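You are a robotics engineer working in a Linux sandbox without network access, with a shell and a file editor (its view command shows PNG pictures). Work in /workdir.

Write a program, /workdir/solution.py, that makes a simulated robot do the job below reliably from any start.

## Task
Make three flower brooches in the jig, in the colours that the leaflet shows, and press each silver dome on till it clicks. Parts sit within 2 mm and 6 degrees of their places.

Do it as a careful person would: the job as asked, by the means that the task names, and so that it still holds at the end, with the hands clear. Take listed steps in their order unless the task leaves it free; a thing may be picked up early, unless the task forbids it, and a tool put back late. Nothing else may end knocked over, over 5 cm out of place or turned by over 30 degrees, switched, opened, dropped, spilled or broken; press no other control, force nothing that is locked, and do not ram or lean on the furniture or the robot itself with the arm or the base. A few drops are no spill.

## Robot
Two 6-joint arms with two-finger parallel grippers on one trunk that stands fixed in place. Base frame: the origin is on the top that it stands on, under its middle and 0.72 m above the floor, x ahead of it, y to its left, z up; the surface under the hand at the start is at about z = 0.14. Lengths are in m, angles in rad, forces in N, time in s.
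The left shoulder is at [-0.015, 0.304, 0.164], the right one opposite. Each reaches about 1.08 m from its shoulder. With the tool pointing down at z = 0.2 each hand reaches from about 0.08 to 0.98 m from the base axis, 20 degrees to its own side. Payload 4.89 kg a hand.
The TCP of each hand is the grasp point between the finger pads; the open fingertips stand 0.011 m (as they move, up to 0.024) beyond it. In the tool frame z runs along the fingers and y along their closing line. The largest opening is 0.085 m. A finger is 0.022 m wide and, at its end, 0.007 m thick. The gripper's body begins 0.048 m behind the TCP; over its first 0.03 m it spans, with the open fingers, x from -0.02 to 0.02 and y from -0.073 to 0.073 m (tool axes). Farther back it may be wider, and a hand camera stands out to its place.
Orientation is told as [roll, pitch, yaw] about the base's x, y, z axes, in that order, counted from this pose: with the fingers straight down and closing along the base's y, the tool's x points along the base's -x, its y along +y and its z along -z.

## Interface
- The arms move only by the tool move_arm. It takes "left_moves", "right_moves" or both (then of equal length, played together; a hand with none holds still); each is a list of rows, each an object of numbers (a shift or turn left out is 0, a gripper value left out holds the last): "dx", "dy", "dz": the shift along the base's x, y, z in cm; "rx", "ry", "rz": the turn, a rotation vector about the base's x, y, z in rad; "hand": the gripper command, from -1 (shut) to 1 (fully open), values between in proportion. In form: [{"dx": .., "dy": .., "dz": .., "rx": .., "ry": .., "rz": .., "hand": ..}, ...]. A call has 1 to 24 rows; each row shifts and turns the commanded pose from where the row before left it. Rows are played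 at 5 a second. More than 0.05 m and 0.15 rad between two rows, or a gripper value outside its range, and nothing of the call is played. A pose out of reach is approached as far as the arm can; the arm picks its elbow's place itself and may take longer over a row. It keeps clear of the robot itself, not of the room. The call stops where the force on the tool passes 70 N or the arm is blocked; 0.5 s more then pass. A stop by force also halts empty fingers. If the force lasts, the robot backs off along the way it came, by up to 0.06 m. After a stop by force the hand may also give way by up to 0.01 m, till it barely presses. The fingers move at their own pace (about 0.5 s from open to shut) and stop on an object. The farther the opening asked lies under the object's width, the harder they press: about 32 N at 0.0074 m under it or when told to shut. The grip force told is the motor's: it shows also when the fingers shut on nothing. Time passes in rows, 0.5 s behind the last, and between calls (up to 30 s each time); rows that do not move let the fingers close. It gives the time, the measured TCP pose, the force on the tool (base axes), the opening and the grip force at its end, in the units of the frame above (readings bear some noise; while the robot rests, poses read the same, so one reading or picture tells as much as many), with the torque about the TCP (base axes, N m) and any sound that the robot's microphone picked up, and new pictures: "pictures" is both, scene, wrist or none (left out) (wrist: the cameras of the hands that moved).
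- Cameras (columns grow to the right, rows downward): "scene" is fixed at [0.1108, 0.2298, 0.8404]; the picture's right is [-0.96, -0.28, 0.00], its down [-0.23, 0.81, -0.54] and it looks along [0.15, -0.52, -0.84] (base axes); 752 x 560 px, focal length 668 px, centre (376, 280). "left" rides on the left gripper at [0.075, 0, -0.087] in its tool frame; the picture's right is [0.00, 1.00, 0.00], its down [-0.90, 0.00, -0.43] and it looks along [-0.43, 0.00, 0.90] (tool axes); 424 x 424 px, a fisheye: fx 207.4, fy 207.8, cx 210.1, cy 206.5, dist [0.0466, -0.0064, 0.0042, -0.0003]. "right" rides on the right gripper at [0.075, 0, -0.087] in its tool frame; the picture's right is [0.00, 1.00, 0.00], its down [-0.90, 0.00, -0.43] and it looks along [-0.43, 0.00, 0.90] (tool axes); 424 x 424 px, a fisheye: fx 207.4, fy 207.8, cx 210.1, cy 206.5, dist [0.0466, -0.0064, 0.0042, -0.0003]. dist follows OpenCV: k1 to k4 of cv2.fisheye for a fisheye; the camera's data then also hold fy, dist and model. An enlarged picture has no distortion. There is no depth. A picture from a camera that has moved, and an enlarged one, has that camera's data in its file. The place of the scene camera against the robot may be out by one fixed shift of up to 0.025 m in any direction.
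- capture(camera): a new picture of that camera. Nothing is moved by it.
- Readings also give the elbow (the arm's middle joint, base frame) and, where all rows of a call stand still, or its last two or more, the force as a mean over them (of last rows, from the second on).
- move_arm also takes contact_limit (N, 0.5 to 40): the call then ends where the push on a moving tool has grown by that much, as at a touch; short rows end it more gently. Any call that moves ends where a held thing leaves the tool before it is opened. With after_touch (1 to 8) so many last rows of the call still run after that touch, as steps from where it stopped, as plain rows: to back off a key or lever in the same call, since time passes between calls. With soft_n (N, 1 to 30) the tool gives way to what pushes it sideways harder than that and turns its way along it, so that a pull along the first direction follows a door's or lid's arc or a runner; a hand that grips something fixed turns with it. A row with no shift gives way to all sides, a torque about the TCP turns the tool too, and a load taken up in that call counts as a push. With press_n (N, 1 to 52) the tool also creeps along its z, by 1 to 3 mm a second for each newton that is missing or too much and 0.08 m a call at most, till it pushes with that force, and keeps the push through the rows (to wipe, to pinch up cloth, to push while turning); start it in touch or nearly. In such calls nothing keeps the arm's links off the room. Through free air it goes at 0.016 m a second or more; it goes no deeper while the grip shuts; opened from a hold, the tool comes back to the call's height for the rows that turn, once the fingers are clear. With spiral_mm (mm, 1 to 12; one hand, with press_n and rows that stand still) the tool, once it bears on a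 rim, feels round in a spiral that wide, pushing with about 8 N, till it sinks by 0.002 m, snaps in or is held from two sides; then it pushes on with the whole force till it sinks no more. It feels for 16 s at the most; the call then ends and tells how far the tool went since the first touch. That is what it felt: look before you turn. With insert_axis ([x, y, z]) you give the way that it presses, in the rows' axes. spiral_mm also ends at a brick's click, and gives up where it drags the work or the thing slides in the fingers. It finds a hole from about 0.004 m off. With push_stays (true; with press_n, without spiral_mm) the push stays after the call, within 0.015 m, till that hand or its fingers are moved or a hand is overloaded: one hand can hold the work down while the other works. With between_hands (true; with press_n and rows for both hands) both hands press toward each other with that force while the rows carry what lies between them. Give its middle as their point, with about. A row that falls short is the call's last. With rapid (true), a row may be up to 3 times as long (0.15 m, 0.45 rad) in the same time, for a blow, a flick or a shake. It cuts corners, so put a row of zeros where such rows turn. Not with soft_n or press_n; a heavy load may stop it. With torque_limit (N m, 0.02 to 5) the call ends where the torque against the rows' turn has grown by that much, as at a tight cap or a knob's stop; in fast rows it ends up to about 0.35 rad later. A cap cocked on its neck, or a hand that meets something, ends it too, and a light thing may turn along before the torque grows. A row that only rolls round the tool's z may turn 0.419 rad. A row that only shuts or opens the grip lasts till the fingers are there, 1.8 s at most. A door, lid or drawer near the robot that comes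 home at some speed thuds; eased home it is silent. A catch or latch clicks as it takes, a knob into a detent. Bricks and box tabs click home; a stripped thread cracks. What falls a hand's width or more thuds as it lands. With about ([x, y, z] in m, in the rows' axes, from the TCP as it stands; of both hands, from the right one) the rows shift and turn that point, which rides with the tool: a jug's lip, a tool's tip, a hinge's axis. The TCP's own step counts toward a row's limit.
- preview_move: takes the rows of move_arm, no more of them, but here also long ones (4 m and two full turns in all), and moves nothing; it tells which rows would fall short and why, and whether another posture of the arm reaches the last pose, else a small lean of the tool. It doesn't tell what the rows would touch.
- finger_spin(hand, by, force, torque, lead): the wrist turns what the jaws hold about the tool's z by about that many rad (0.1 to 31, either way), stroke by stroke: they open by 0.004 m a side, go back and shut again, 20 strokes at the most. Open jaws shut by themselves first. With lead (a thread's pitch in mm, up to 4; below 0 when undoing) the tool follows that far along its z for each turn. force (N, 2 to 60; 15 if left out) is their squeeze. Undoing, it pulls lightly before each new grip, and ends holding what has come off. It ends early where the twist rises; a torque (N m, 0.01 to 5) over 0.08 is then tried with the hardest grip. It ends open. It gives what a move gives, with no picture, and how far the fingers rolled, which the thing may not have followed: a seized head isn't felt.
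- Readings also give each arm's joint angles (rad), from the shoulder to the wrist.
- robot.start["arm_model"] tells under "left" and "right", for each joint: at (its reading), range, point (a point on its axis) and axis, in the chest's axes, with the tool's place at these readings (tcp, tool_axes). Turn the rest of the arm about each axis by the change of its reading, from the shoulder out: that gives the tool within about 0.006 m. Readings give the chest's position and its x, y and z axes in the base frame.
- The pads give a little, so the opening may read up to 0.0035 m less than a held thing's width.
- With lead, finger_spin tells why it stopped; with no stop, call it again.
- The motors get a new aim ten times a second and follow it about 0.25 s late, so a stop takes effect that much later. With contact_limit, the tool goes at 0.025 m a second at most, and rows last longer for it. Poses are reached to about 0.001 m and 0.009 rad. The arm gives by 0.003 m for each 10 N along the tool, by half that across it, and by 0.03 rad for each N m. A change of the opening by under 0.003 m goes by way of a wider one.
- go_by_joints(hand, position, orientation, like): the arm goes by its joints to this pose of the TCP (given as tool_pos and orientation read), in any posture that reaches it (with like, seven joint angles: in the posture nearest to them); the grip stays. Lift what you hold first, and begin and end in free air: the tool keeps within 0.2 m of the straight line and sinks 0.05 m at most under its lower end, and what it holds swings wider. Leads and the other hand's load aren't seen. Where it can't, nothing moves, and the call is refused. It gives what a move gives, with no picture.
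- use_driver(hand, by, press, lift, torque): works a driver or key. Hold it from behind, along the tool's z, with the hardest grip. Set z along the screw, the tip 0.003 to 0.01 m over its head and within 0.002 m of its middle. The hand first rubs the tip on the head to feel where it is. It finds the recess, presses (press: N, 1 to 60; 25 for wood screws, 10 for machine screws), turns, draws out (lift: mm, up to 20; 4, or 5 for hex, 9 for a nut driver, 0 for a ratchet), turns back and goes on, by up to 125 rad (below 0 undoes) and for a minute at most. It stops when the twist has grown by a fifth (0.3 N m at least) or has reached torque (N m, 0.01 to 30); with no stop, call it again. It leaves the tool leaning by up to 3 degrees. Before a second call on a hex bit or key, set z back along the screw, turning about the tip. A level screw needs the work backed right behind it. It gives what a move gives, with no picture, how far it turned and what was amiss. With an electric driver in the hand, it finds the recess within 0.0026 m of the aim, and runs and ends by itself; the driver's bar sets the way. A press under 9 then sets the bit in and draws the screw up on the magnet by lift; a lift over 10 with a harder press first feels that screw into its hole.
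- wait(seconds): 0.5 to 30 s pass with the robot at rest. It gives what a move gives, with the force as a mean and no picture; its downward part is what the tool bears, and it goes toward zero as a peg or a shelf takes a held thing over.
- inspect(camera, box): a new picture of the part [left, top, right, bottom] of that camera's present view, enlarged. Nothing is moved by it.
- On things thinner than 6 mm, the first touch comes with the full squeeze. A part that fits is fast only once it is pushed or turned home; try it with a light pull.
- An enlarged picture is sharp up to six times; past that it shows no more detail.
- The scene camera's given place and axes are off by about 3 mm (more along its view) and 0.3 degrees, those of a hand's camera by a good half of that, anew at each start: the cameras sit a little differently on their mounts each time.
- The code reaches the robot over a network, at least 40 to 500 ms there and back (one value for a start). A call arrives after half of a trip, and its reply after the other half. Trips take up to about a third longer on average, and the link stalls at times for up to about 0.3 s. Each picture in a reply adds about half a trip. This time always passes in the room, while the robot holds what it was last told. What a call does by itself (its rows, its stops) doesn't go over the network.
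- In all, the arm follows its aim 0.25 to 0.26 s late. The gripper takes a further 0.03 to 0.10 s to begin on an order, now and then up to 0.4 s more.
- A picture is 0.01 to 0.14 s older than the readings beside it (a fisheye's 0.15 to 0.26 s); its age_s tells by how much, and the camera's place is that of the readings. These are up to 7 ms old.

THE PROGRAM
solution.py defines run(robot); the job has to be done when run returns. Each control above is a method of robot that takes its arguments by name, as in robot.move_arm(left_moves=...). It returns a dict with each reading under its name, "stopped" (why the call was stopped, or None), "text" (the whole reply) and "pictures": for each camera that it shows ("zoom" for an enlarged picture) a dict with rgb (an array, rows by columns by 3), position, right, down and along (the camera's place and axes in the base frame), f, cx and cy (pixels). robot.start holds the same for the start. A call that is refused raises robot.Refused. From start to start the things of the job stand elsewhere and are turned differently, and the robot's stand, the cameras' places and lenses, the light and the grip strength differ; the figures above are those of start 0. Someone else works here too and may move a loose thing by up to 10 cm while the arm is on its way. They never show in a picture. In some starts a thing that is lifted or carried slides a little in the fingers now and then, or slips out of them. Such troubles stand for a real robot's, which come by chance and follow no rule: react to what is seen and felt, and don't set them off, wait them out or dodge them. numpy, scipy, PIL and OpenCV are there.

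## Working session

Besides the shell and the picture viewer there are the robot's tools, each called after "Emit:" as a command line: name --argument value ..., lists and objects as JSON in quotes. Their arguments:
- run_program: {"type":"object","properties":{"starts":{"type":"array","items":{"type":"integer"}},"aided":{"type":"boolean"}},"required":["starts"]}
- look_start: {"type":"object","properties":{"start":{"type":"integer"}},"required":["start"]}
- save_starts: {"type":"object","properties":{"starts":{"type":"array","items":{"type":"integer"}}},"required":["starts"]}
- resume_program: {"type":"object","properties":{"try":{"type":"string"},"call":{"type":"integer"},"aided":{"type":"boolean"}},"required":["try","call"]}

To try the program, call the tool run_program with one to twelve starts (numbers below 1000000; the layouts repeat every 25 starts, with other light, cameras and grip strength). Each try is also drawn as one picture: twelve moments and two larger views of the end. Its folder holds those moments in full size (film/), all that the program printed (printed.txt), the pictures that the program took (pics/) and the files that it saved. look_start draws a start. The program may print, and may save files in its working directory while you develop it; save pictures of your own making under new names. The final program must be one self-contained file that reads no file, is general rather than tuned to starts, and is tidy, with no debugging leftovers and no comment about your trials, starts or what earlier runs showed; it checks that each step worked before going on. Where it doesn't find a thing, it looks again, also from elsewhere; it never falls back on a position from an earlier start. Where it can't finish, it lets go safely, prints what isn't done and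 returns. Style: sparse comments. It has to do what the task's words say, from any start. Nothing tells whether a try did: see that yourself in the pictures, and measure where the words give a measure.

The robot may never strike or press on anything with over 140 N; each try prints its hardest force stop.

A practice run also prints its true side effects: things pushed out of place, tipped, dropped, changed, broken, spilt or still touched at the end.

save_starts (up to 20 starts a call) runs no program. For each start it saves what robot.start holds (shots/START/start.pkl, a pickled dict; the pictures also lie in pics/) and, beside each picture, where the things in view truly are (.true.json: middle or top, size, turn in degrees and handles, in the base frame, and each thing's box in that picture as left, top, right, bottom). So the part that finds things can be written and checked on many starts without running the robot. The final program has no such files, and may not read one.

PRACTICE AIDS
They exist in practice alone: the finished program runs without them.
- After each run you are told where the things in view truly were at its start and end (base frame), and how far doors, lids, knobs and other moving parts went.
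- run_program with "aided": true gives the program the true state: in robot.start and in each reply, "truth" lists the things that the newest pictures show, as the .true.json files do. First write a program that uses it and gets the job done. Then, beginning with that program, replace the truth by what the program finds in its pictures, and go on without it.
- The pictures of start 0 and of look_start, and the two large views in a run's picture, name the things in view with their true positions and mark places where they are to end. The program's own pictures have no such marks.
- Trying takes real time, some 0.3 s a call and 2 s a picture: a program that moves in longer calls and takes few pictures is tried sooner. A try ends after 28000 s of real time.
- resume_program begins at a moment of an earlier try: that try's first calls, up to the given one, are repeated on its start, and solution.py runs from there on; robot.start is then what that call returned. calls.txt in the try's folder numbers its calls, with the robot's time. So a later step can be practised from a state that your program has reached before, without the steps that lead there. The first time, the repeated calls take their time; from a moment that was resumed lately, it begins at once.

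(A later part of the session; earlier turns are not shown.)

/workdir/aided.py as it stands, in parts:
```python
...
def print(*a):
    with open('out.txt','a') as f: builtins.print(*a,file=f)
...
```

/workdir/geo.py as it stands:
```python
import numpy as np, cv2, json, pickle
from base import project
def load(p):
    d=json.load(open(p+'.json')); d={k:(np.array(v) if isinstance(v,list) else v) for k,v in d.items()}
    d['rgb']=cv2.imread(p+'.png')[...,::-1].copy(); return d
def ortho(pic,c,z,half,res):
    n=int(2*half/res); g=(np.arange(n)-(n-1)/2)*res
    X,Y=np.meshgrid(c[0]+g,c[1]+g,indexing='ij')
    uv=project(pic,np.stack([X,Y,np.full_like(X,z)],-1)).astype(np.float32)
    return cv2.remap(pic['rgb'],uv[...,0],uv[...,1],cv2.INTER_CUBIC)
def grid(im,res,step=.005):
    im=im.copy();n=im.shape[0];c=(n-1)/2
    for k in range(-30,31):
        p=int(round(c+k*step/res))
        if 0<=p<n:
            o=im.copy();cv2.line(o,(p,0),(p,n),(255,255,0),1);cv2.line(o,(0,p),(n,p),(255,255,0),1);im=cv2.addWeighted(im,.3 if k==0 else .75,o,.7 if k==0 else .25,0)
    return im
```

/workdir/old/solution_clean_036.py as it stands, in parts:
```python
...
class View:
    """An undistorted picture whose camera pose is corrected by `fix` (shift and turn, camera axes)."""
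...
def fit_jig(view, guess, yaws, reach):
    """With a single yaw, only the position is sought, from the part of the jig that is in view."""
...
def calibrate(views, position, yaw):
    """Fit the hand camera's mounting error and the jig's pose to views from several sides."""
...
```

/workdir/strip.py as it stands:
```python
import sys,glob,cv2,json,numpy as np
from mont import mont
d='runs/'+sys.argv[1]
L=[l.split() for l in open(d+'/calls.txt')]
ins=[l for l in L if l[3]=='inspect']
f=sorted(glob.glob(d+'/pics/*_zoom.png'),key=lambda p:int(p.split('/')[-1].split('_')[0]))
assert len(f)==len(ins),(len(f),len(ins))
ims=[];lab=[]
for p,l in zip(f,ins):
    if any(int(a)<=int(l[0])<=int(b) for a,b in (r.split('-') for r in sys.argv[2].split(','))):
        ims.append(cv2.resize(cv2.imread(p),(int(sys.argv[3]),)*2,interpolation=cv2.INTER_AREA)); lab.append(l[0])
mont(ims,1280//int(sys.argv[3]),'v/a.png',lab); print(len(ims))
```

View /workdir/v/a.png

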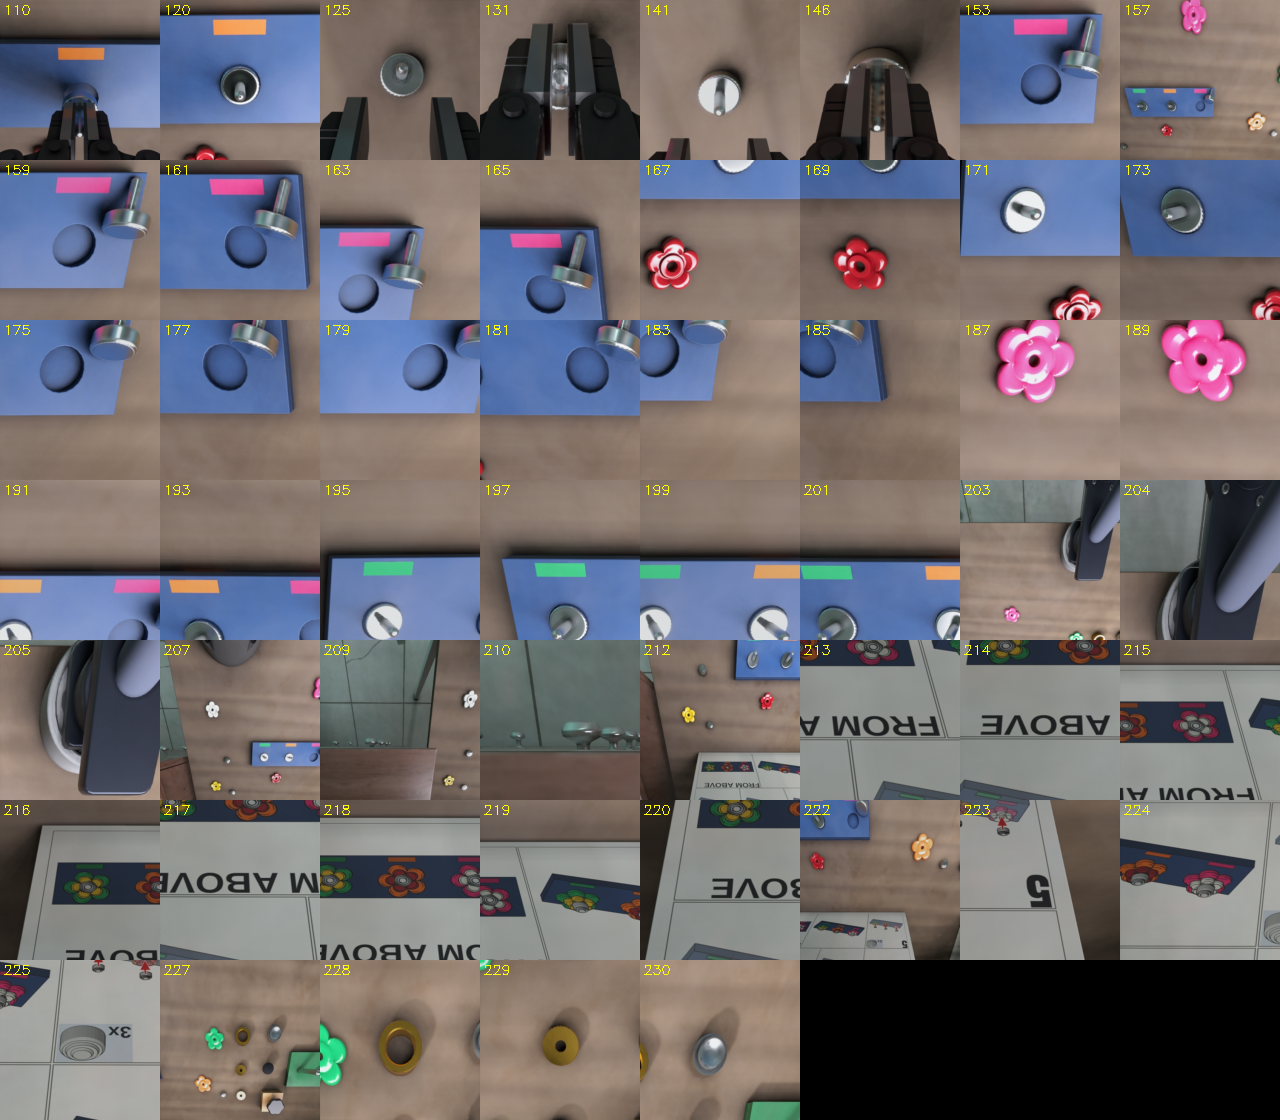

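View /workdir/runs/037_start8023/film.png

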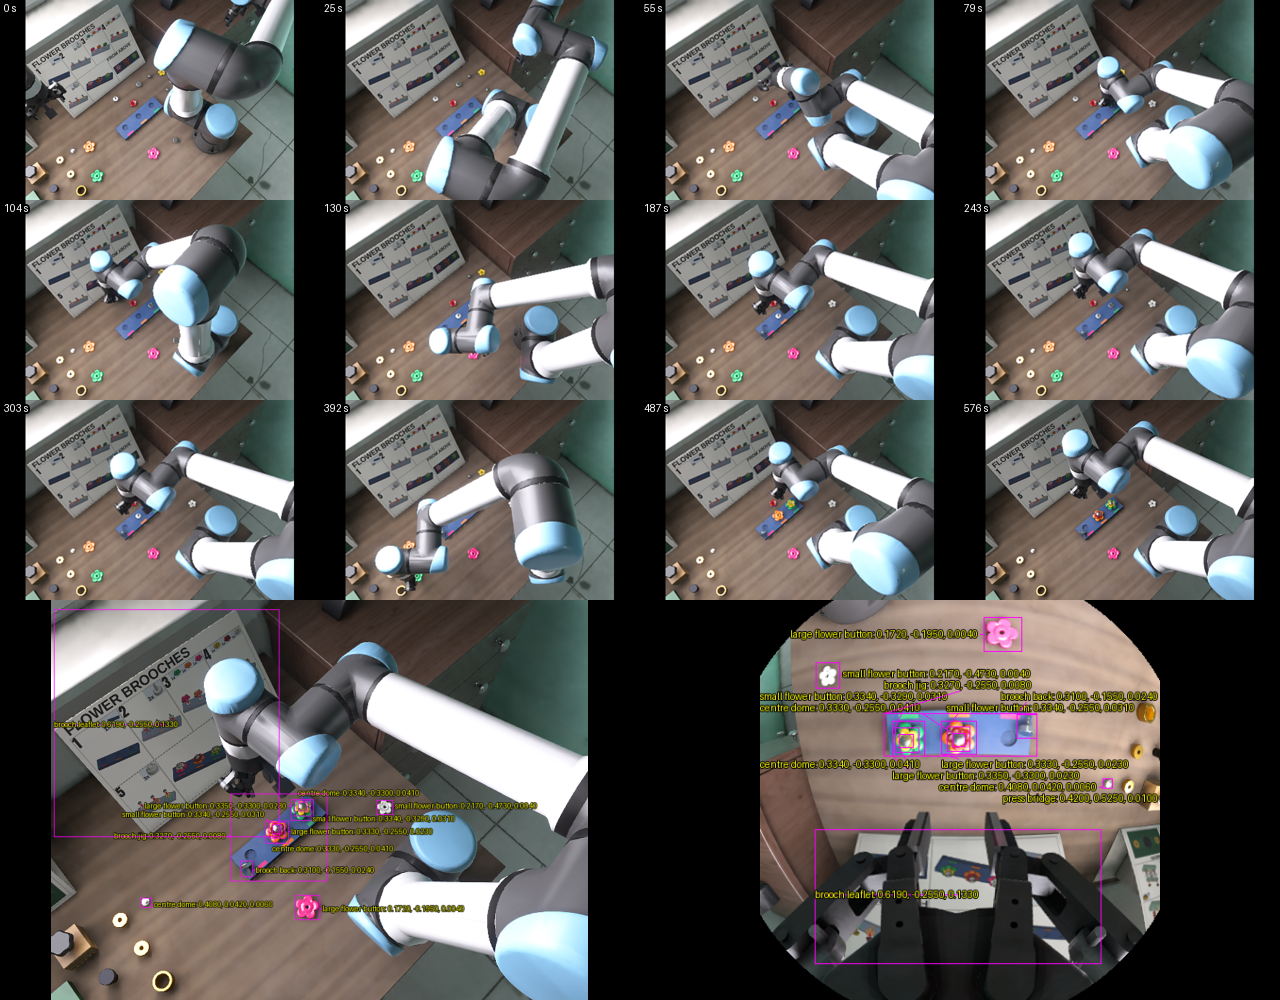

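```bash
cd /workdir && cat src/dev.py; echo ------; cat src/drop.py; echo -----; cat src/exp3.py; echo ----; cat mont.py show.py ends.py
```

```text
# ---------------- development shim ----------------
import builtins, pickle, time, traceback, sys
_LOG=[]; _J=[None]
def log(*a):
    t=_J[0].arm.reply.get('t',0) if _J[0] else 0
    with open('out.txt','a') as f: builtins.print('%6.1f c%d'%(t,_Proxy.n),*a,file=f)
def mm(x): return np.round(np.asarray(x,float)*1000,1).tolist()
class _Proxy:
    n=0; pics=0
    def __init__(s,r): s._r=r; s.start=r.start; s.Refused=r.Refused
    def __getattr__(s,name):
        def f(**k):
            r=getattr(s._r,name)(**k); _Proxy.n+=1
            if name=='inspect':
                a=_J[0].arm; _Proxy.pics+=1; fr=sys._getframe(2); fr=fr.f_back if fr.f_code.co_name=='look' else fr; fr=fr.f_back if fr.f_code.co_name=='look_down' else fr
                r['pictures']['zoom']['id']=_Proxy.pics-1
                _LOG.append(dict(n=_Proxy.n,tag=fr.f_code.co_name,pos=a.position,ori=a.reply['right_orientation'],w=a.opening,fix=a.fix.copy(),fits=[],truth=r.get('truth')))
            elif name=='preview_move':
                if 'fall short' in r['text']: log('    preview',r['text'][:100].replace('\n',' '))
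            else:
                with open('moves.txt','a') as g: builtins.print(_Proxy.n,sys._getframe(2).f_code.co_name,sys._getframe(3).f_code.co_name,len(k.get('right_moves',[])),mm(r['right_tool_pos']),r['right_orientation'],r['right_ft_force'],r['right_grip_width'],(r['stopped'] or '')[:150],file=g)
                ex=[l[:260] for l in r['text'].split('\n') if not l.startswith(('left','right_','right joints','chest','t:','head','The '))]
                ex=[l for l in ex if 'changed by as much' not in l and 'hardest press of base' not in l]
                if r['stopped'] or [l for l in ex if l and 'stops so far' not in l] or 'heard' in r['text'] or 'out of reach' in r['text'] or 'spiral_mm' in k: log('    !',sys._getframe(2).f_code.co_name,mm(r['right_tool_pos']),r['right_ft_force'],r['right_grip_width'],ex)
            return r
        return f
_fit=fit_part
def fit_part(view,kind,guess,reach,axes=LEVEL):
    p=_fit(view,kind,guess,reach,axes); who=sys._getframe(1).f_code.co_name; i=view.picture.get('id')
    if i is not None:
        _LOG[i]['fits'].append((kind.name,np.array(guess),p.position.copy(),p.yaw,p.score,p.colour))
        if who!='<genexpr>' : log('  fit',who,'#%d'%i,kind.name,p.colour,'s%.2f'%p.score,'at',mm(p.position),'d',mm(p.position-guess),'yaw %.1f'%math.degrees(wrap(p.yaw+PI/2,FIFTH)) if kind.petal else '')
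    return p
def _trace(cls,name,show=lambda s,*a:'',after=lambda s,r:r):
    f=getattr(cls,name)
    def g(s,*a,**k):
        log('>',name,show(s,*a))
        try: r=f(s,*a,**k)
        except (Lost,Blocked) as e: log('<',name,type(e).__name__.upper(),mm(_J[0].arm.position)); raise
        t=after(s,r)
        if t is not None: log('<',name,t)
        pickle.dump(_LOG,open('log.pkl','wb'))
        return r
    setattr(cls,name,g)
_id=Bench.identify
def _identify(s,guess,*a):
    n=len(s.parts); r=_id(s,guess,*a); F=_LOG[-1]['fits']
    log('  id #%d'%(len(_LOG)-1),mm(guess[:2]),[round(f[4],2) for f in F],'->',*([s.parts[-1].kind.name,s.parts[-1].colour] if len(s.parts)>n else [])); return r
Bench.identify=_identify
_sj=Job.sight_jig
def _sight(s,v):
    r=_sj(s,v); log('  jig',mm(r[0][:2]),'s%.2f'%r[1]); return r
Job.sight_jig=_sight
_ff=fit_fallen
def fit_fallen(views,kind,ray,fl):
    p=_ff(views,kind,ray,fl); i=views[0].picture['id']
    _LOG[i]['fallen']=(kind.name,ray,p.position.copy(),p.axis.copy(),p.yaw,p.score)
    log('  fallen #%d'%i,kind.name,p.colour,'s%.2f'%p.score,mm(p.position),'tilt %.0f toward %.0f'%(math.degrees(math.acos(min(1,p.axis[2]))),math.degrees(math.atan2(p.axis[1],p.axis[0])))); return p
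_trace(Bench,'find_fallen',lambda s,p,c:(p.kind.name,p.colour,mm(c[:2])),lambda s,r:len(s.parts))
_trace(Bench,'scan',lambda s,c,h:(mm(c[:2]),h))
_trace(Bench,'find_jig',after=lambda s,r:(r,mm(s.jig) if r else '',round(s.jig_yaw,4),mm(s.arm.fix),sorted((p.kind.name[0]+p.colour[:1]) for p in s.parts)))
_trace(Job,'read_leaflet',after=lambda s,r:[(p.colour,round(math.degrees(wrap(p.yaw+PI/2,FIFTH)),1),round(p.score,2)) for d in r for p in d.values()])
_trace(Job,'add',lambda s,k,i:'===== %s %d'%(k.name,i))
_trace(Job,'pick_up',lambda s,p:(p.kind.name,p.colour,mm(p.position),'d%.3f'%apart(p.position,s.arm.base)),lambda s,r:None if r else 'FAIL')
_trace(Job,'seize',lambda s,p,g:(round(math.degrees(g.yaw)),round(math.degrees(g.pitch)),mm(g.position),'crowd %.2f'%s.bench.crowding(g,p)),lambda s,r:(r,mm(s.arm.position),s.arm.opening,mm(s.arm.hold.offset) if r else ''))
_trace(Job,'set_down'); _trace(Job,'press'); _trace(Bench,'follow_jig',after=lambda s,r:(mm(s.jig),s.jig_yaw)); _trace(Job,'straighten',lambda s,p,e:math.degrees(e))
_trace(Job,'fit',after=lambda s,r:None if r else 'FAIL'); _trace(Job,'sits',after=lambda s,r:None if r else 'FAIL')
_lg=Arm.let_go
def _let(s,*a):
    if s.hold: log('  let go at',mm(s.load),s.reply['right_ft_force'])
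    _lg(s,*a)
Arm.let_go=_let
_init=Job.__init__
def _i(s,r): _init(s,r); _J[0]=s
Job.__init__=_i
_run=run
def run(robot):
    t0=time.process_time()
    try: _run(_Proxy(robot))
    except Exception: log(traceback.format_exc()); print(traceback.format_exc()[-700:])
    pickle.dump(_LOG,open('log.pkl','wb')); b=_J[0].bench
    cv2.imwrite('map.png',np.dstack([b.blue,b.table,0*b.table]).astype(np.uint8)*200)
    print('calls',_Proxy.n,'pics',_Proxy.pics,'cpu',round(time.process_time()-t0),'layers',[len(x) for x in b.stacks])
_na=next_aim
def next_aim(misses,rim):
    r=_na(misses,rim)
    if misses: log('  miss',len(misses),mm(misses[-1]),'next',mm(r[:2]))
    return r
------

# forced drops
_rng=[None]; _cur=[None]; _dropped=set(); _calls=[0]; _mode=[0]
_add=Job.add
def _add2(s,k,i):
    if _rng[0] is None: _rng[0]=np.random.default_rng(int(abs(s.bench.parts[0].position[0])*1e3)+SEED)
    _cur[0]=(k.name,i); _calls[0]=0; _mode[0]=_rng[0].choice(MODES); return _add(s,k,i)
Job.add=_add2
_play=Arm.play
def dropped(s):
    return s.look(s.position*[1,1,0]+.01*UP,.08)
def _play2(s,**k):
    who=sys._getframe(2).f_code.co_name
    if s.hold and who=='fit' and _cur[0] not in _dropped and _cur[0][0] in DROP and 'contact_limit' not in k:
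        _calls[0]+=1
        if _calls[0]==(1 if _mode[0]<5 else 2):
            rows=[dict(r) for r in k['right_moves']]; n=max(0,len(rows)-1-(_mode[0] if _mode[0]<5 else 0))
            n=min(n,19); rows=rows[:n+3]+[{}]*2; rows=[dict(r) for r in rows]
            rows[n+(_mode[0]>=5)]['hand']=float(np.clip((s.hold.width+.006)/.0425-1,-1,1))
            s.robot.move_arm(right_moves=rows); _dropped.add(_cur[0])
            s.reply=s.robot.move_arm(right_moves=[dict(hand=float(np.clip((s.hold.width-.009)/.0425-1,-1,1)))])
            log('  DROP mode',_mode[0],mm(s.position),'#%d'%len(_LOG)); dropped(s)
            k=dict(right_moves=[{}])
    return _play(s,**k)
Arm.play=_play2
-----

def _assemble(s):
    arm,bench=s.arm,s.bench; rng=np.random.default_rng(int(bench.parts[0].position[0]*1e5)%1000); D=[]
    def truth(kind,view_reply):
        return [t for t in view_reply]
    for part in [p for p in bench.parts if p.kind in (DOME,BACK)]:
      try:
        g=bench.grasps
        bench.grasps=lambda p:[w for w in g(p) if w[1]>.7]
        ok=any(s.pick_up(part) for _ in range(2) if part in bench.parts and not arm.hold); del bench.grasps
        if not arm.hold: continue
        spot=bench.jig+[rng.uniform(-.02,.08),rng.uniform(-.02,.15),0]; yaw=arm.bearing(spot)+1.3
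        arm.go(arm.position+.06*UP,arm.yaw,arm.pitch)
        arm.go(spot+.14*UP,yaw,-.7); arm.go(spot+rng.uniform(.075,.1)*UP,yaw,-.7)
        arm.let_go(.03); arm.go(spot+.18*UP,yaw,0.)
        centre=np.array([spot[0],spot[1],JIG_TOP]); arm.grip(.07)
        wide=arm.look_down(centre,.15,(.075,0,.2)); T=_LOG[-1]['truth']; T=T['things'] if isinstance(T,dict) else T
        name='dome' if part.kind is DOME else 'brooch back'
        T=[t for t in T if name in t['name']]
        T=[t for t in T if all(apart(np.array(t['centre']),p.position)>.006 for p in bench.parts) and all(apart(np.array(t['centre']),d['truth'])>.004 for d in D)]
        log('truth',T)
        for t in T[:1]:
            m=np.array(t['centre']); guess=wide.at_height(m,JIG_TOP)
            if m[0]>.53: continue
            views=[arm.look_down(guess,.045,(.03,a,.165)) for a in (-.08,.08)]
            D.append(dict(kind=part.kind.name,truth=m,t=t,centre=centre,fix=arm.fix,jig=bench.jig,known=[p.position for p in bench.parts],pics=[v.picture for v in [wide]+views]))
      except (Lost,Blocked) as e: log('oops',repr(e)); arm.hold=None; arm.rise(.2)
    for p in [p for p in bench.parts if p.kind is SMALL][:1]+[None]*3:
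        m=bench.pocket(int(rng.integers(3)))+[rng.choice([0,0,-.035]),0,0]+.012*UP if p is None else p.position+.004*UP
        wide=arm.look_down(m,.15,(.075,0,.2)); guess=wide.at_height(m,JIG_TOP)
        views=[arm.look_down(guess,.045,(.03,a,.165)) for a in (-.08,.08)]
        D.append(dict(kind='none',truth=m,centre=m,fix=arm.fix,jig=bench.jig,pics=[v.picture for v in [wide]+views]))
    pickle.dump(D,open('fallen.pkl','wb'))
Job.assemble=_assemble
----
import sys,cv2,numpy as np
def mont(ims,cols,out,labels=None,size=None):
    ims=[cv2.imread(i) if isinstance(i,str) else i.copy() for i in ims]
    if size: ims=[cv2.resize(i,(size,int(size*i.shape[0]/i.shape[1])),interpolation=cv2.INTER_AREA if size<i.shape[1] else cv2.INTER_CUBIC) for i in ims]
    H=max(i.shape[0] for i in ims);W=max(i.shape[1] for i in ims)
    rows=(len(ims)+cols-1)//cols
    M=np.zeros((rows*H,cols*W,3),np.uint8)
    for k,i in enumerate(ims):
        if i.ndim==2: i=cv2.cvtColor(i,cv2.COLOR_GRAY2BGR)
        if labels: cv2.putText(i,str(labels[k]),(3,14),0,.45,(0,255,255),1)
        M[k//cols*H:k//cols*H+i.shape[0],k%cols*W:k%cols*W+i.shape[1]]=i
    cv2.imwrite(out,M)
if __name__=='__main__':
    f=sys.argv[3:]
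    mont(f,int(sys.argv[2]),sys.argv[1],[x.split('/')[-1][:-4] for x in f])
import sys, cv2, numpy as np
from data import *
from mont import mont
run=sys.argv[1]; ks=[int(k) for k in sys.argv[2].split(',')]; cols=int(sys.argv[3]) if len(sys.argv)>3 else 3
ims=[];lab=[]
for e in shots(run):
    if e['k'] in ks:
        im=e['pic']['rgb'][...,::-1]; ims.append(np.clip(im*min(2,100/np.median(im)),0,255).astype(np.uint8)); lab.append('%d %s'%(e['k'],e['tag']))
mont(ims,cols,'v/a.png',lab,size=424)
import sys,glob,cv2,numpy as np
from mont import mont
ims=[];lab=[]
for d in sorted(glob.glob('runs/%s_*'%sys.argv[1]),key=lambda d:int(d.split('start')[1])):
    f=sorted(glob.glob(d+'/pics/*_zoom.png'),key=lambda p:int(p.split('/')[-1].split('_')[0]))[-3:]
    for p in f: ims.append(cv2.resize(cv2.imread(p),(140,140),interpolation=cv2.INTER_AREA)); lab.append(d.split('start')[1])
mont(ims,9,'v/a.png',lab)
```

```bash
cd /workdir && awk '$1>=300 {printf "%s:%s:%s ", $1,$2,substr($4,1,1)}' runs/037_start8418/calls.txt | cut -c1-3200; echo; python strip.py 037_start8418 295-440 128; ls runs/037_start8418/pics | head -5; cat data.py
```

```text
300:478.7:p 301:479.2:p 302:483.0:m 303:483.5:i 304:484.8:i 305:488.3:m 306:488.8:i 307:490.2:i 308:491.1:p 309:491.6:p 310:494.6:m 311:495.1:i 312:496.7:i 313:500.4:m 314:501.0:i 315:502.7:i 316:503.5:p 317:504.0:p 318:507.1:m 319:507.6:i 320:509.1:i 321:509.9:i 322:513.5:m 323:513.9:i 324:515.5:i 325:516.4:p 326:516.9:p 327:519.9:m 328:520.4:i 329:521.8:i 330:526.0:m 331:526.6:i 332:528.0:i 333:528.8:p 334:529.3:p 335:533.1:m 336:533.7:i 337:535.1:i 338:538.5:m 339:539.1:i 340:540.5:i 341:541.4:p 342:542.0:p 343:545.0:m 344:545.4:i 345:546.9:i 346:547.7:i 347:551.0:m 348:551.5:i 349:552.9:i 350:553.7:p 351:554.2:p 352:557.2:m 353:557.8:i 354:559.3:i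 355:562.6:m 356:563.1:i 357:564.6:i 358:565.6:p 359:566.0:p 360:569.0:m 361:569.5:i 362:570.9:i 363:571.7:i 364:575.1:m 365:575.5:i 366:576.9:i 367:577.8:p 368:578.3:p 369:581.2:m 370:581.8:i 371:583.2:i 372:586.8:m 373:587.2:i 374:588.7:i 375:589.6:p 376:590.0:p 377:593.1:m 378:593.5:i 379:594.9:i 380:595.9:i 381:599.2:m 382:599.6:i 383:601.1:i 384:602.0:p 385:602.5:p 386:605.6:m 387:606.0:i 388:607.6:i 389:611.2:m 390:611.7:i 391:613.1:i 392:614.1:p 393:614.6:p 394:617.5:m 395:618.0:i 396:619.6:i 397:623.1:m 398:623.6:i 399:625.1:i 400:625.9:p 401:626.5:p 402:626.9:p 403:628.2:m 404:631.4:m 405:631.9:i 406:635.4:m 407:638.1:m 408:639.4:m 409:640.7:m 410:641.9:m 411:643.9:m 412:644.4:i 413:646.5:m 414:648.6:m 415:651.4:m 416:654.6:m 417:656.0:m 418:657.9:m 419:658.6:p 420:660.4:m 421:662.7:m 422:663.2:i 423:666.1:m 424:668.6:m 425:670.0:m 426:671.2:m 427:673.1:m 428:673.6:i 429:675.5:m 430:679.3:m 431:680.6:m 432:681.1:i 433:683.9:m 434:685.1:m 435:687.5:m 436:691.5:m 437:692.8:m 438:694.0:m 439:695.2:m 440:696.6:m 441:698.0:m 442:700.0:m 443:700.5:i 444:701.4:p 445:702.8:m 446:705.0:m 447:709.8:m 448:710.3:i 449:713.2:m 450:715.8:m 451:716.9:m 452:718.9:m 453:719.4:i 454:721.4:m 455:723.2:m 456:726.0:m 457:728.8:m 458:730.3:m 459:732.1:m 460:732.6:p 461:734.4:m 462:736.4:m 463:737.0:i 464:740.0:m 465:742.5:m 466:743.7:m 467:744.9:m 468:746.4:m 469:748.3:m 470:748.9:i 471:750.7:m 472:753.6:m 473:754.8:m 474:755.4:i 475:758.9:m 476:760.1:m 477:762.5:m 478:766.0:m 479:767.4:m 480:768.8:m 481:770.2:m 482:772.2:m 483:772.7:i 484:773.6:p 485:775.0:m 486:778.4:m 487:779.0:i 488:782.1:m 489:784.7:m 490:785.9:m 491:787.0:m 492:788.4:m 493:788.9:i 494:790.8:m 495:792.5:m 496:795.3:m 497:798.4:m 498:799.8:m 499:801.7:m 500:802.2:p 501:803.5:m 502:805.5:m 503:806.0:i 504:808.9:m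 505:811.4:m 506:812.7:m 507:813.9:m 508:815.1:m 509:816.5:m 510:817.7:m 511:819.2:m 512:819.6:i 513:821.4:m 514:824.5:m 515:825.9:m 516:826.5:i 517:829.4:m 518:831.8:m 519:834.7:m 520:836.0:m 521:837.5:m 522:838.9:m 523:840.2:m 524:840.7:i 525:841.6:p 526:842.8:m 527:845.0:m 528:849.8:m 529:850.3:i 530:853.1:m 531:855.7:m 532:856.9:m 533:858.3:m 534:858.7:i 535:860.6:m 536:861.8:m 537:864.1:m 538:865.3:m 539:865.8:i 540:868.5:m 541:869.7:m 542:870.9:m 543:872.2:m 544:873.4:m 545:874.7:m 546:877.0:m 547:880.3:m 548:881.5:m 549:883.0:m 550:884.4:m 551:885.6:m 552:886.0:i 553:887.6:m 554:888.1:i 555:889.9:m 556:890.3:i 557:892.1:m 558:894.3:m 

61
000_left.json
000_left.png
000_right.json
000_right.png
000_scene.json
import pickle,glob
from geo import load
def runs(pat): return sorted(d for p in pat.split() for d in glob.glob(f'/workdir/runs/{p}*'.replace("/*","")+''))
def shots(pat,tags=None):
  for d in runs(pat):
    fs=sorted(glob.glob(d+'/pics/*_zoom.png'),key=lambda f:int(f.split('/')[-1].split('_')[0]))
    for k,(e,f) in enumerate(zip(pickle.load(open(d+'/log.pkl','rb')),fs)):
        if tags is None or e['tag'] in tags:
            e['pic']=load(f[:-4]); e['run']=d.split('/')[-1]; e['k']=k; yield e
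```

View /workdir/v/a.png

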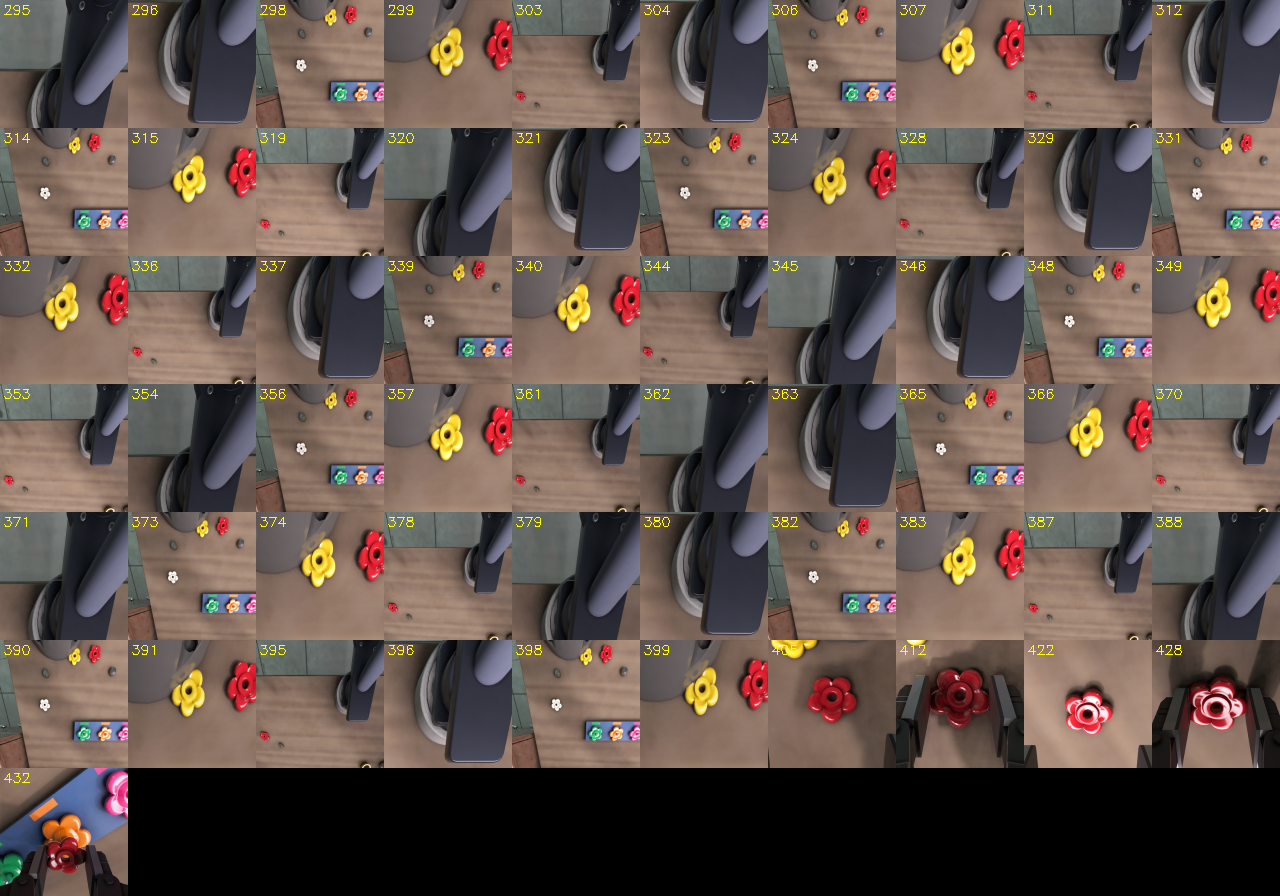

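```bash
cd /workdir && awk '$1>=225 && $1<=302 {printf "%s:%s:%s ", $1,$2,substr($4,1,1)}' runs/037_start8418/calls.txt; echo; cat geo.py | head -40
```

```text
225:365.6:m 226:368.7:m 227:370.0:m 228:370.5:i 229:373.1:m 230:375.5:m 231:381.1:m 232:382.3:m 233:383.8:m 234:385.4:m 235:386.6:m 236:387.1:i 237:387.8:p 238:389.3:m 239:392.3:m 240:392.8:i 241:396.2:m 242:398.7:m 243:400.0:m 244:401.3:m 245:402.9:m 246:404.7:m 247:405.2:p 248:406.5:m 249:408.5:m 250:409.0:i 251:411.3:m 252:413.7:m 253:414.2:i 254:415.3:i 255:416.1:i 256:417.0:p 257:417.6:p 258:420.1:m 259:420.7:i 260:422.0:i 261:422.8:i 262:426.3:m 263:426.7:i 264:428.2:i 265:429.1:p 266:429.6:p 267:432.8:m 268:433.2:i 269:434.5:i 270:435.4:i 271:438.7:m 272:439.2:i 273:440.6:i 274:441.4:p 275:442.0:p 276:445.1:m 277:445.6:i 278:447.1:i 279:448.1:i 280:451.4:m 281:452.1:i 282:453.5:i 283:454.4:p 284:454.9:p 285:457.9:m 286:458.4:i 287:460.0:i 288:463.4:m 289:464.0:i 290:465.5:i 291:466.4:p 292:466.9:p 293:470.0:m 294:470.4:i 295:471.9:i 296:472.7:i 297:476.0:m 298:476.5:i 299:477.8:i 300:478.7:p 301:479.2:p 302:483.0:m 
import numpy as np, cv2, json, pickle
from base import project
def load(p):
    d=json.load(open(p+'.json')); d={k:(np.array(v) if isinstance(v,list) else v) for k,v in d.items()}
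    d['rgb']=cv2.imread(p+'.png')[...,::-1].copy(); return d
def ortho(pic,c,z,half,res):
    n=int(2*half/res); g=(np.arange(n)-(n-1)/2)*res
    X,Y=np.meshgrid(c[0]+g,c[1]+g,indexing='ij')
    uv=project(pic,np.stack([X,Y,np.full_like(X,z)],-1)).astype(np.float32)
    return cv2.remap(pic['rgb'],uv[...,0],uv[...,1],cv2.INTER_CUBIC)
def grid(im,res,step=.005):
    im=im.copy();n=im.shape[0];c=(n-1)/2
    for k in range(-30,31):
        p=int(round(c+k*step/res))
        if 0<=p<n:
            o=im.copy();cv2.line(o,(p,0),(p,n),(255,255,0),1);cv2.line(o,(0,p),(n,p),(255,255,0),1);im=cv2.addWeighted(im,.3 if k==0 else .75,o,.7 if k==0 else .25,0)
    return im
```

```bash
cd /workdir && python strip.py 037_start8418 236-256 320 && cp v/a.png v/b.png; awk 'NR>1{d=$2-p} {p=$2; printf "%s:%s:%s ", $1,$2,substr($4,1,1)}' runs/037_start8706/calls.txt | cut -c600-6500; ls runs/037_start8706 runs/037_start8706/film; cat runs/037_start8706/printed.txt; head -c 600 runs/037_start8706/calls.txt
```

```text
6
5.4:i 64:55.8:p 65:57.0:m 66:59.7:m 67:59.8:i 68:62.3:m 69:64.5:m 70:65.2:m 71:66.0:m 72:66.8:m 73:67.5:m 74:68.5:m 75:68.6:i 76:70.0:m 77:72.9:m 78:75.0:m 79:78.0:m 80:79.0:m 81:80.3:m 82:80.5:p 83:81.8:m 84:83.6:m 85:83.7:i 86:85.9:m 87:87.9:m 88:88.7:m 89:89.5:m 90:90.4:m 91:90.5:i 92:91.7:m 93:93.9:m 94:94.7:m 95:94.7:i 96:96.8:m 97:97.5:m 98:98.3:m 99:99.0:m 100:99.8:m 101:100.6:m 102:102.8:m 103:104.3:m 104:105.1:m 105:106.5:m 106:107.6:m 107:108.4:m 108:108.5:i 109:108.7:p 110:109.7:m 111:111.8:m 112:111.9:i 113:114.2:m 114:116.2:m 115:117.0:m 116:118.0:m 117:119.1:m 118:119.2:i 119:120.4:m 120:122.6:m 121:123.4:m 122:123.4:i 123:125.5:m 124:126.7:m 125:128.1:m 126:128.8:m 127:129.6:m 128:130.4:m 129:131.1:m 130:131.9:m 131:133.7:m 132:135.1:m 133:135.8:m 134:137.6:m 135:138.8:m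 136:139.6:m 137:139.6:i 138:139.8:p 139:140.8:m 140:144.6:m 141:149.0:m 142:149.0:i 143:151.3:m 144:153.5:m 145:154.3:m 146:155.1:m 147:156.1:m 148:156.1:i 149:157.4:m 150:158.7:m 151:160.9:m 152:163.6:m 153:164.6:m 154:165.9:m 155:166.1:p 156:166.9:m 157:168.2:m 158:168.3:i 159:170.6:m 160:172.6:m 161:173.3:m 162:174.1:m 163:174.9:m 164:175.7:m 165:176.5:m 166:177.5:m 167:177.5:i 168:178.8:m 169:181.6:m 170:182.3:m 171:182.4:i 172:184.4:m 173:185.2:m 174:186.1:m 175:186.8:m 176:187.6:m 177:188.4:m 178:190.9:m 179:192.4:m 180:193.2:m 181:194.0:m 182:195.0:m 183:196.2:m 184:196.9:m 185:197.0:i 186:197.1:p 187:198.3:m 188:200.9:m 189:205.0:m 190:205.1:i 191:207.4:m 192:209.4:m 193:210.1:m 194:211.6:m 195:211.7:i 196:212.9:m 197:213.7:m 198:217.1:m 199:217.9:m 200:217.9:i 201:220.6:m 202:221.4:m 203:222.9:m 204:227.6:m 205:228.3:m 206:229.3:m 207:230.5:m 208:232.2:m 209:232.3:i 210:232.5:p 211:233.5:m 212:235.6:m 213:239.8:m 214:239.9:i 215:242.2:m 216:244.2:m 217:245.1:m 218:246.6:m 219:246.6:i 220:247.9:m 221:248.9:m 222:250.7:m 223:251.4:m 224:251.5:i 225:253.7:m 226:254.6:m 227:255.9:m 228:256.6:m 229:257.4:m 230:258.2:m 231:259.0:m 232:259.7:m 233:261.7:m 234:266.2:m 235:266.9:m 236:267.7:m 237:268.7:m 238:269.9:m 239:270.8:m 240:270.9:i 241:271.1:p 242:272.1:m 243:273.6:m 244:277.8:m 245:277.9:i 246:280.2:m 247:282.2:m 248:282.9:m 249:283.7:m 250:285.2:m 251:285.2:i 252:286.5:m 253:287.5:m 254:288.9:m 255:289.7:m 256:289.7:i 257:292.2:m 258:293.0:m 259:294.7:m 260:299.4:m 261:300.1:m 262:301.1:m 263:302.3:m 264:303.1:m 265:303.1:i 266:303.3:p 267:304.1:m 268:306.4:m 269:306.4:i 270:308.8:m 271:310.7:m 272:311.5:m 273:312.3:m 274:313.8:m 275:313.8:i 276:315.1:m 277:316.9:m 278:319.2:m 279:321.9:m 280:322.9:m 281:324.2:m 282:324.3:p 283:325.7:m 284:327.1:m 285:327.1:i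 286:329.5:m 287:331.4:m 288:332.2:m 289:333.0:m 290:333.8:m 291:334.5:m 292:335.3:m 293:336.1:m 294:337.4:m 295:340.0:m 296:340.1:p 297:341.1:m 298:342.6:m 299:342.7:i 300:345.0:m 301:347.2:m 302:347.9:m 303:348.7:m 304:350.2:m 305:350.3:i 306:351.5:m 307:355.7:m 308:356.5:m 309:356.6:i 310:359.2:m 311:361.2:m 312:364.1:m 313:364.8:m 314:365.8:m 315:366.8:m 316:368.3:m 317:368.4:i 318:368.7:p 319:369.6:m 320:371.8:m 321:375.9:m 322:376.0:i 323:378.3:m 324:380.5:m 325:381.2:m 326:382.7:m 327:382.8:i 328:384.1:m 329:385.3:m 330:387.5:m 331:388.3:m 332:388.3:i 333:391.0:m 334:391.8:m 335:392.6:m 336:393.3:m 337:395.1:m 338:398.0:m 339:398.8:m 340:399.8:m 341:400.8:m 342:402.3:m 343:402.4:i 344:402.6:p 345:403.6:m 346:405.3:m 347:405.4:i 348:407.9:m 349:409.9:m 350:410.7:m 351:412.2:m 352:412.2:i 353:413.7:m 354:415.1:m 355:417.4:m 356:419.8:m 357:420.8:m 358:422.1:m 359:422.2:p 360:423.5:m 361:424.9:m 362:429.1:m 363:429.1:i 364:431.4:m 365:433.6:m 366:434.4:m 367:435.2:m 368:436.0:m 369:436.8:m 370:437.5:m 371:439.0:m 372:439.1:i 373:440.4:m 374:441.2:m 375:444.3:m 376:445.1:m 377:445.1:i 378:447.8:m 379:448.6:m 380:450.6:m 381:453.6:m 382:454.3:m 383:455.1:m 384:456.1:m 385:457.1:m 386:458.8:m 387:458.9:i 388:459.2:p 389:460.2:m 390:461.9:m 391:462.0:i 392:464.5:m 393:466.5:m 394:467.3:m 395:468.0:m 396:468.8:m 397:469.6:m 398:470.3:m 399:471.3:m 400:471.4:i 401:472.6:m 402:474.0:m 403:474.8:m 404:474.8:i 405:476.9:m 406:477.6:m 407:478.4:m 408:479.2:m 409:479.9:m 410:480.7:m 411:482.3:m 412:484.5:m 413:485.2:m 414:486.2:m 415:487.3:m 416:488.1:m 417:488.1:i 418:488.4:p 419:489.3:m 420:490.7:m 421:495.0:m 422:495.1:i 423:497.6:m 424:499.6:m 425:500.3:m 426:501.1:m 427:501.9:m 428:502.8:m 429:502.9:i 430:504.1:m 431:505.2:m 432:506.3:m 433:507.1:m 434:507.2:i 435:509.6:m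 436:512.0:m 437:513.9:m 438:514.7:m 439:515.6:m 440:516.7:m 441:517.5:m 442:517.5:i 443:517.8:p 444:518.8:m 445:521.4:m 446:521.4:i 447:523.7:m 448:525.7:m 449:526.5:m 450:527.2:m 451:528.0:m 452:529.0:m 453:529.0:i 454:530.3:m 455:532.9:m 456:533.6:m 457:533.7:i 458:535.9:m 459:536.7:m 460:537.5:m 461:539.4:m 462:541.6:m 463:542.4:m 464:543.7:m 465:544.7:m 466:546.2:m 467:546.3:i 468:548.5:m 469:548.6:i 470:549.7:m 471:549.8:i 472:550.9:m 473:551.0:i 474:552.1:m 475:554.1:m 
runs/037_start8706:
calls.txt
film
film.png
pics
printed.txt
solution.py

runs/037_start8706/film:
00_0s.png
01_23s.png
02_60s.png
03_84s.png
04_104s.png
05_134s.png
06_184s.png
07_232s.png
08_287s.png
09_356s.png
10_495s.png
11_554s.png
1 3.3 s move_arm
2 4.3 s move_arm
3 6.7 s move_arm
4 6.7 s inspect
5 7.5 s inspect
6 7.7 s inspect
7 8.0 s inspect
8 8.2 s inspect
9 8.4 s inspect
10 8.6 s inspect
11 8.8 s inspect
12 9.0 s inspect
13 9.2 s inspect
14 9.4 s inspect
15 9.6 s inspect
16 9.8 s inspect
17 10.0 s inspect
18 12.2 s move_arm
19 12.3 s inspect
20 13.1 s inspect
21 13.3 s inspect
22 13.6 s inspect
23 13.7 s inspect
24 13.9 s inspect
25 14.1 s inspect
26 16.3 s move_arm
27 16.3 s inspect
28 17.1 s inspect
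29 17.3 s inspect
30 17.6 s inspect
31 17.8 s inspect
32 20.1 s move_arm
33 20.1 s inspect
34 20.9 s inspect
35 21.2
```

View /workdir/v/b.png

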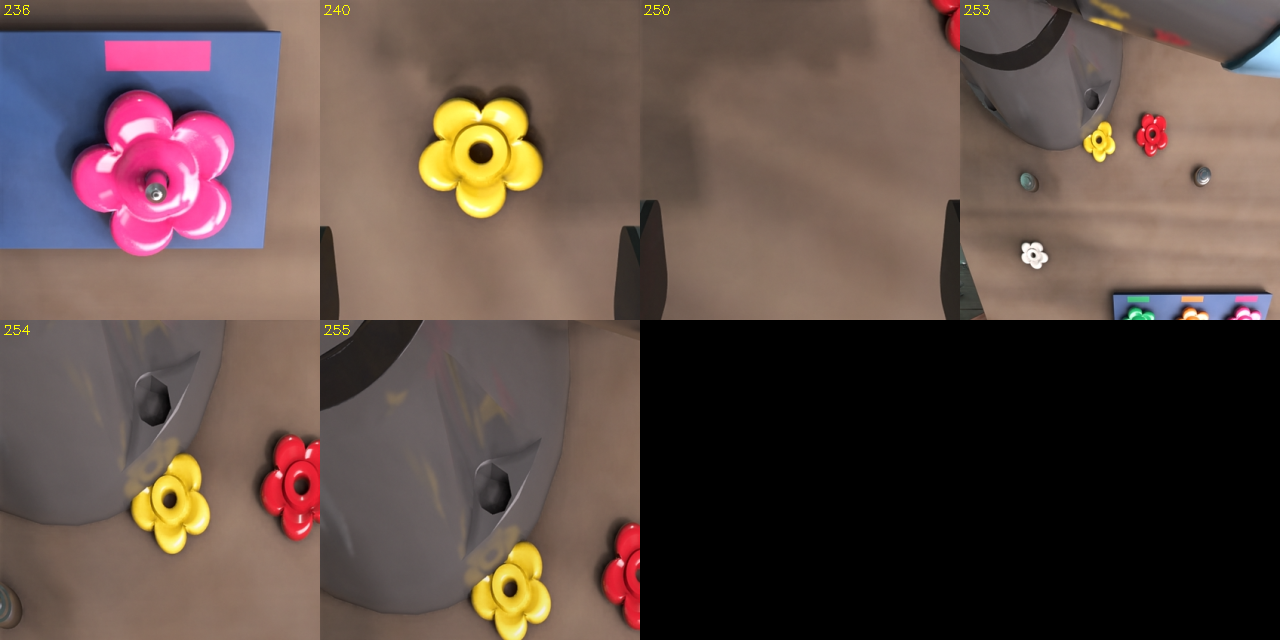

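```bash
cd /workdir && cat > solution.py <<'EOF'
import numpy as np
def show(r,tag):
    print(tag, r['t'], r['right_tool_pos'], r['right_orientation'], r['right_ft_force'], r['right_grip_width'], r.get('stopped'))
def run(robot):
    s=robot.start
    show(s,'start')
    r=robot.inspect(camera='right',box=[130,130,300,330])
    r=robot.move_arm(right_moves=[dict(hand=float((.033-.009)/.0425-1))])
    show(r,'grip'); print(r['text'][:1500])
    r=robot.inspect(camera='right',box=[130,130,300,330])
EOF
cat > off.py <<'EOF'
import sys,glob,pickle,numpy as np,importlib.util
from geo import load
def mod(path='old/solution_clean_036.py'):
    sp=importlib.util.spec_from_file_location('S',path); S=importlib.util.module_from_spec(sp); sys.modules['S']=S; sp.loader.exec_module(S); return S
def pics(run):
    d='runs/'+run
    ins=[int(l.split()[0]) for l in open(d+'/calls.txt') if l.split()[3]=='inspect']
    f=sorted(glob.glob(d+'/pics/*_zoom.png'),key=lambda p:int(p.split('/')[-1].split('_')[0]))
    return {n:p[:-4] for n,p in zip(ins,f)}
def mm(x): return np.round(np.asarray(x,float)*1000,1).tolist()
EOF
cat > t30.py <<'EOF'
from off import *
S=mod(); P=pics('037_start8023')
V=[S.View(load(P[n])) for n in (50,52,54,57,59)]
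try:
  fix,jig,yaw,sc=pickle.load(open('c8023.pkl','rb'))
except Exception:
  for n in (50,52,54,57,59,61,62): print(n, mm(load(P[n])['position']))
  p,y,s=S.fit_jig(V[0],np.array([.327,-.255,0]),np.arange(-5,6)*.015,.016); print(p,y,s)
  fix,jig,yaw,sc=S.calibrate(V,p,y); pickle.dump((fix,jig,yaw,sc),open('c8023.pkl','wb'))
print(fix,jig,yaw,sc)
EOF
python t30.py
```

```text
50 [290.8, -257.7, 238.1]
52 [320.5, -290.6, 185.3]
54 [352.3, -279.3, 206.9]
57 [318.4, -220.5, 187.7]
59 [294.1, -256.3, 162.3]
61 [306.5, -306.9, 212.8]
62 [306.5, -306.9, 212.6]
[ 0.3274 -0.2551  0.    ] 0.0 0.8025814823209161
[ 0.00014908  0.00041846 -0.00088984 -0.00299273 -0.00026301 -0.00047163] [ 0.32792437 -0.2552278   0.        ] -0.0018402984440237977 0.7956955219766286
```

Emit:
resume_program --try "037_start8706" --call 292

```text
start 8706: the program ran to its end; ended at 336 s after 3 calls; force stops 1, the hardest at 70 N; side effects: fb small2 is still touched; picture: runs/038_start8706/film.png
truly, at the start (base frame, m): brooch back middle [0.303, -0.083, 0.016], turned 60.0 degrees; large flower button middle [0.432, -0.207, 0.004], turned 81.0 degrees; small flower button middle [0.309, -0.416, 0.004], turned -60.0 degrees; brooch back middle [0.215, -0.453, 0.016], turned 176.0 degrees; large flower button middle [0.438, -0.103, 0.004], turned -122.0 degrees; small flower button middle [0.465, -0.425, 0.004], turned 94.0 degrees; brooch back middle [0.054, -0.162, 0.016], turned 133.0 degrees; large flower button middle [0.315, -0.018, 0.004], turned 83.0 degrees; small flower button middle [0.249, -0.336, 0.004], turned 159.0 degrees; centre dome middle [0.207, -0.095, 0.006], turned 172.0 degrees; centre dome middle [0.361, -0.405, 0.006], turned -112.0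 degrees; centre dome middle [0.449, -0.289, 0.006], turned -89.0 degrees; brooch leaflet middle [0.621, -0.295, 0.133], turned -90.0 degrees; press spindle middle [0.425, 0.195, 0.044], turned -180.0 degrees; hand vacuum middle [0.63, -0.869, 0.216], turned -86.0 degrees; thumb nut middle [0.41, 0.1, 0.008], turned -180.0 degrees
truly, at the end (base frame, m): brooch back middle [0.335, -0.256, 0.026], turned 12.0 degrees; large flower button middle [0.336, -0.178, 0.023], turned 54.0 degrees; small flower button middle [0.309, -0.416, 0.004], turned -60.0 degrees; brooch back middle [0.335, -0.33, 0.026], turned -170.0 degrees; large flower button middle [0.334, -0.256, 0.023], turned -162.0 degrees; small flower button middle [0.465, -0.425, 0.004], turned 94.0 degrees; brooch back middle [0.335, -0.179, 0.026], turned 33.0 degrees; large flower button middle [0.336, -0.329, 0.023], turned 54.0 degrees; small flower button middle [0.219, -0.17, 0.004], turned -178.0 degrees; centre dome middle [0.207, -0.095, 0.006], turned 172.0 degrees; centre dome middle [0.361, -0.405, 0.006], turned -112.0 degrees; centre dome middle [0.449, -0.289, 0.006], turned -89.0 degrees; brooch jig middle [0.327, -0.255, 0.008], turned -90.0 degrees; die ring middle [0.255, 0.105, 0.011], turned -90.0 degrees; thumb nut middle [0.335, 0.1, 0.008], turned -180.0 degrees; press bridge middle [0.42, 0.525, 0.01], turned -90.0 degrees
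start 335.3 [0.2198, -0.1715, 0.0231] [-0.009, -0.005, 0.974] [0.2, 0.2, 0.6] 0.0501 None
grip 336.2 [0.2199, -0.1714, 0.0235] [-0.007, -0.005, 0.974] [0.6, 0.3, 0.8] 0.0333 stopped in row 1 (right hand): the force on the tool passed its limit at 70 N (the readings are from after the stop); the commanded pose is now the measured one
t: 336.2
left_tool_pos: [0.401, 0.4526, 0.3192]
left_orientation: [0.0, 0.0, 0.0]
left_ft_force: [0.7, -0.2, -0.2]
left_mean force: [-0.03, 0.23, -0.05]
left_ft_torque: [-0.01, 0.01, 0.01]
left_grip_width: 0.0853
left_finger_force: 0.1
left_joint angles: [-0.497, -0.428, 0.0, 1.972, 1.543, 1.571, -0.497]
left_elbow: [-0.0916, 0.3288, 0.5506]
right_tool_pos: [0.2199, -0.1714, 0.0235]
right_orientation: [-0.007, -0.005, 0.974]
right_ft_force: [0.6, 0.3, 0.8]
right_mean force: [-0.96, -0.98, 3.82]
right_ft_torque: [0.02, 0.0, -0.04]
right_grip_width: 0.0333
right_finger_force: 25.4
right_joint angles: [0.534, -0.154, 0.0, 2.676, 2.529, 1.574, -0.44]
right_elbow: [-0.0001, -0.4464, 0.5833]
right joints allow a turn about the tool's z of: [3.491, -2.618]
chest position: [0.0001, -0.0001, 0.164]
chest axes: [[1.0, 0.0, 0.0], [0.0, 1.0, 0.0], [0.0, 0.0, 1.0]]
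stops so far: 1, the hardest at 70 N
stopped in row 1 (right hand): the force on the tool passed its limit at 70 N (the readings are from after the stop); the commanded pose is now the measured one
```

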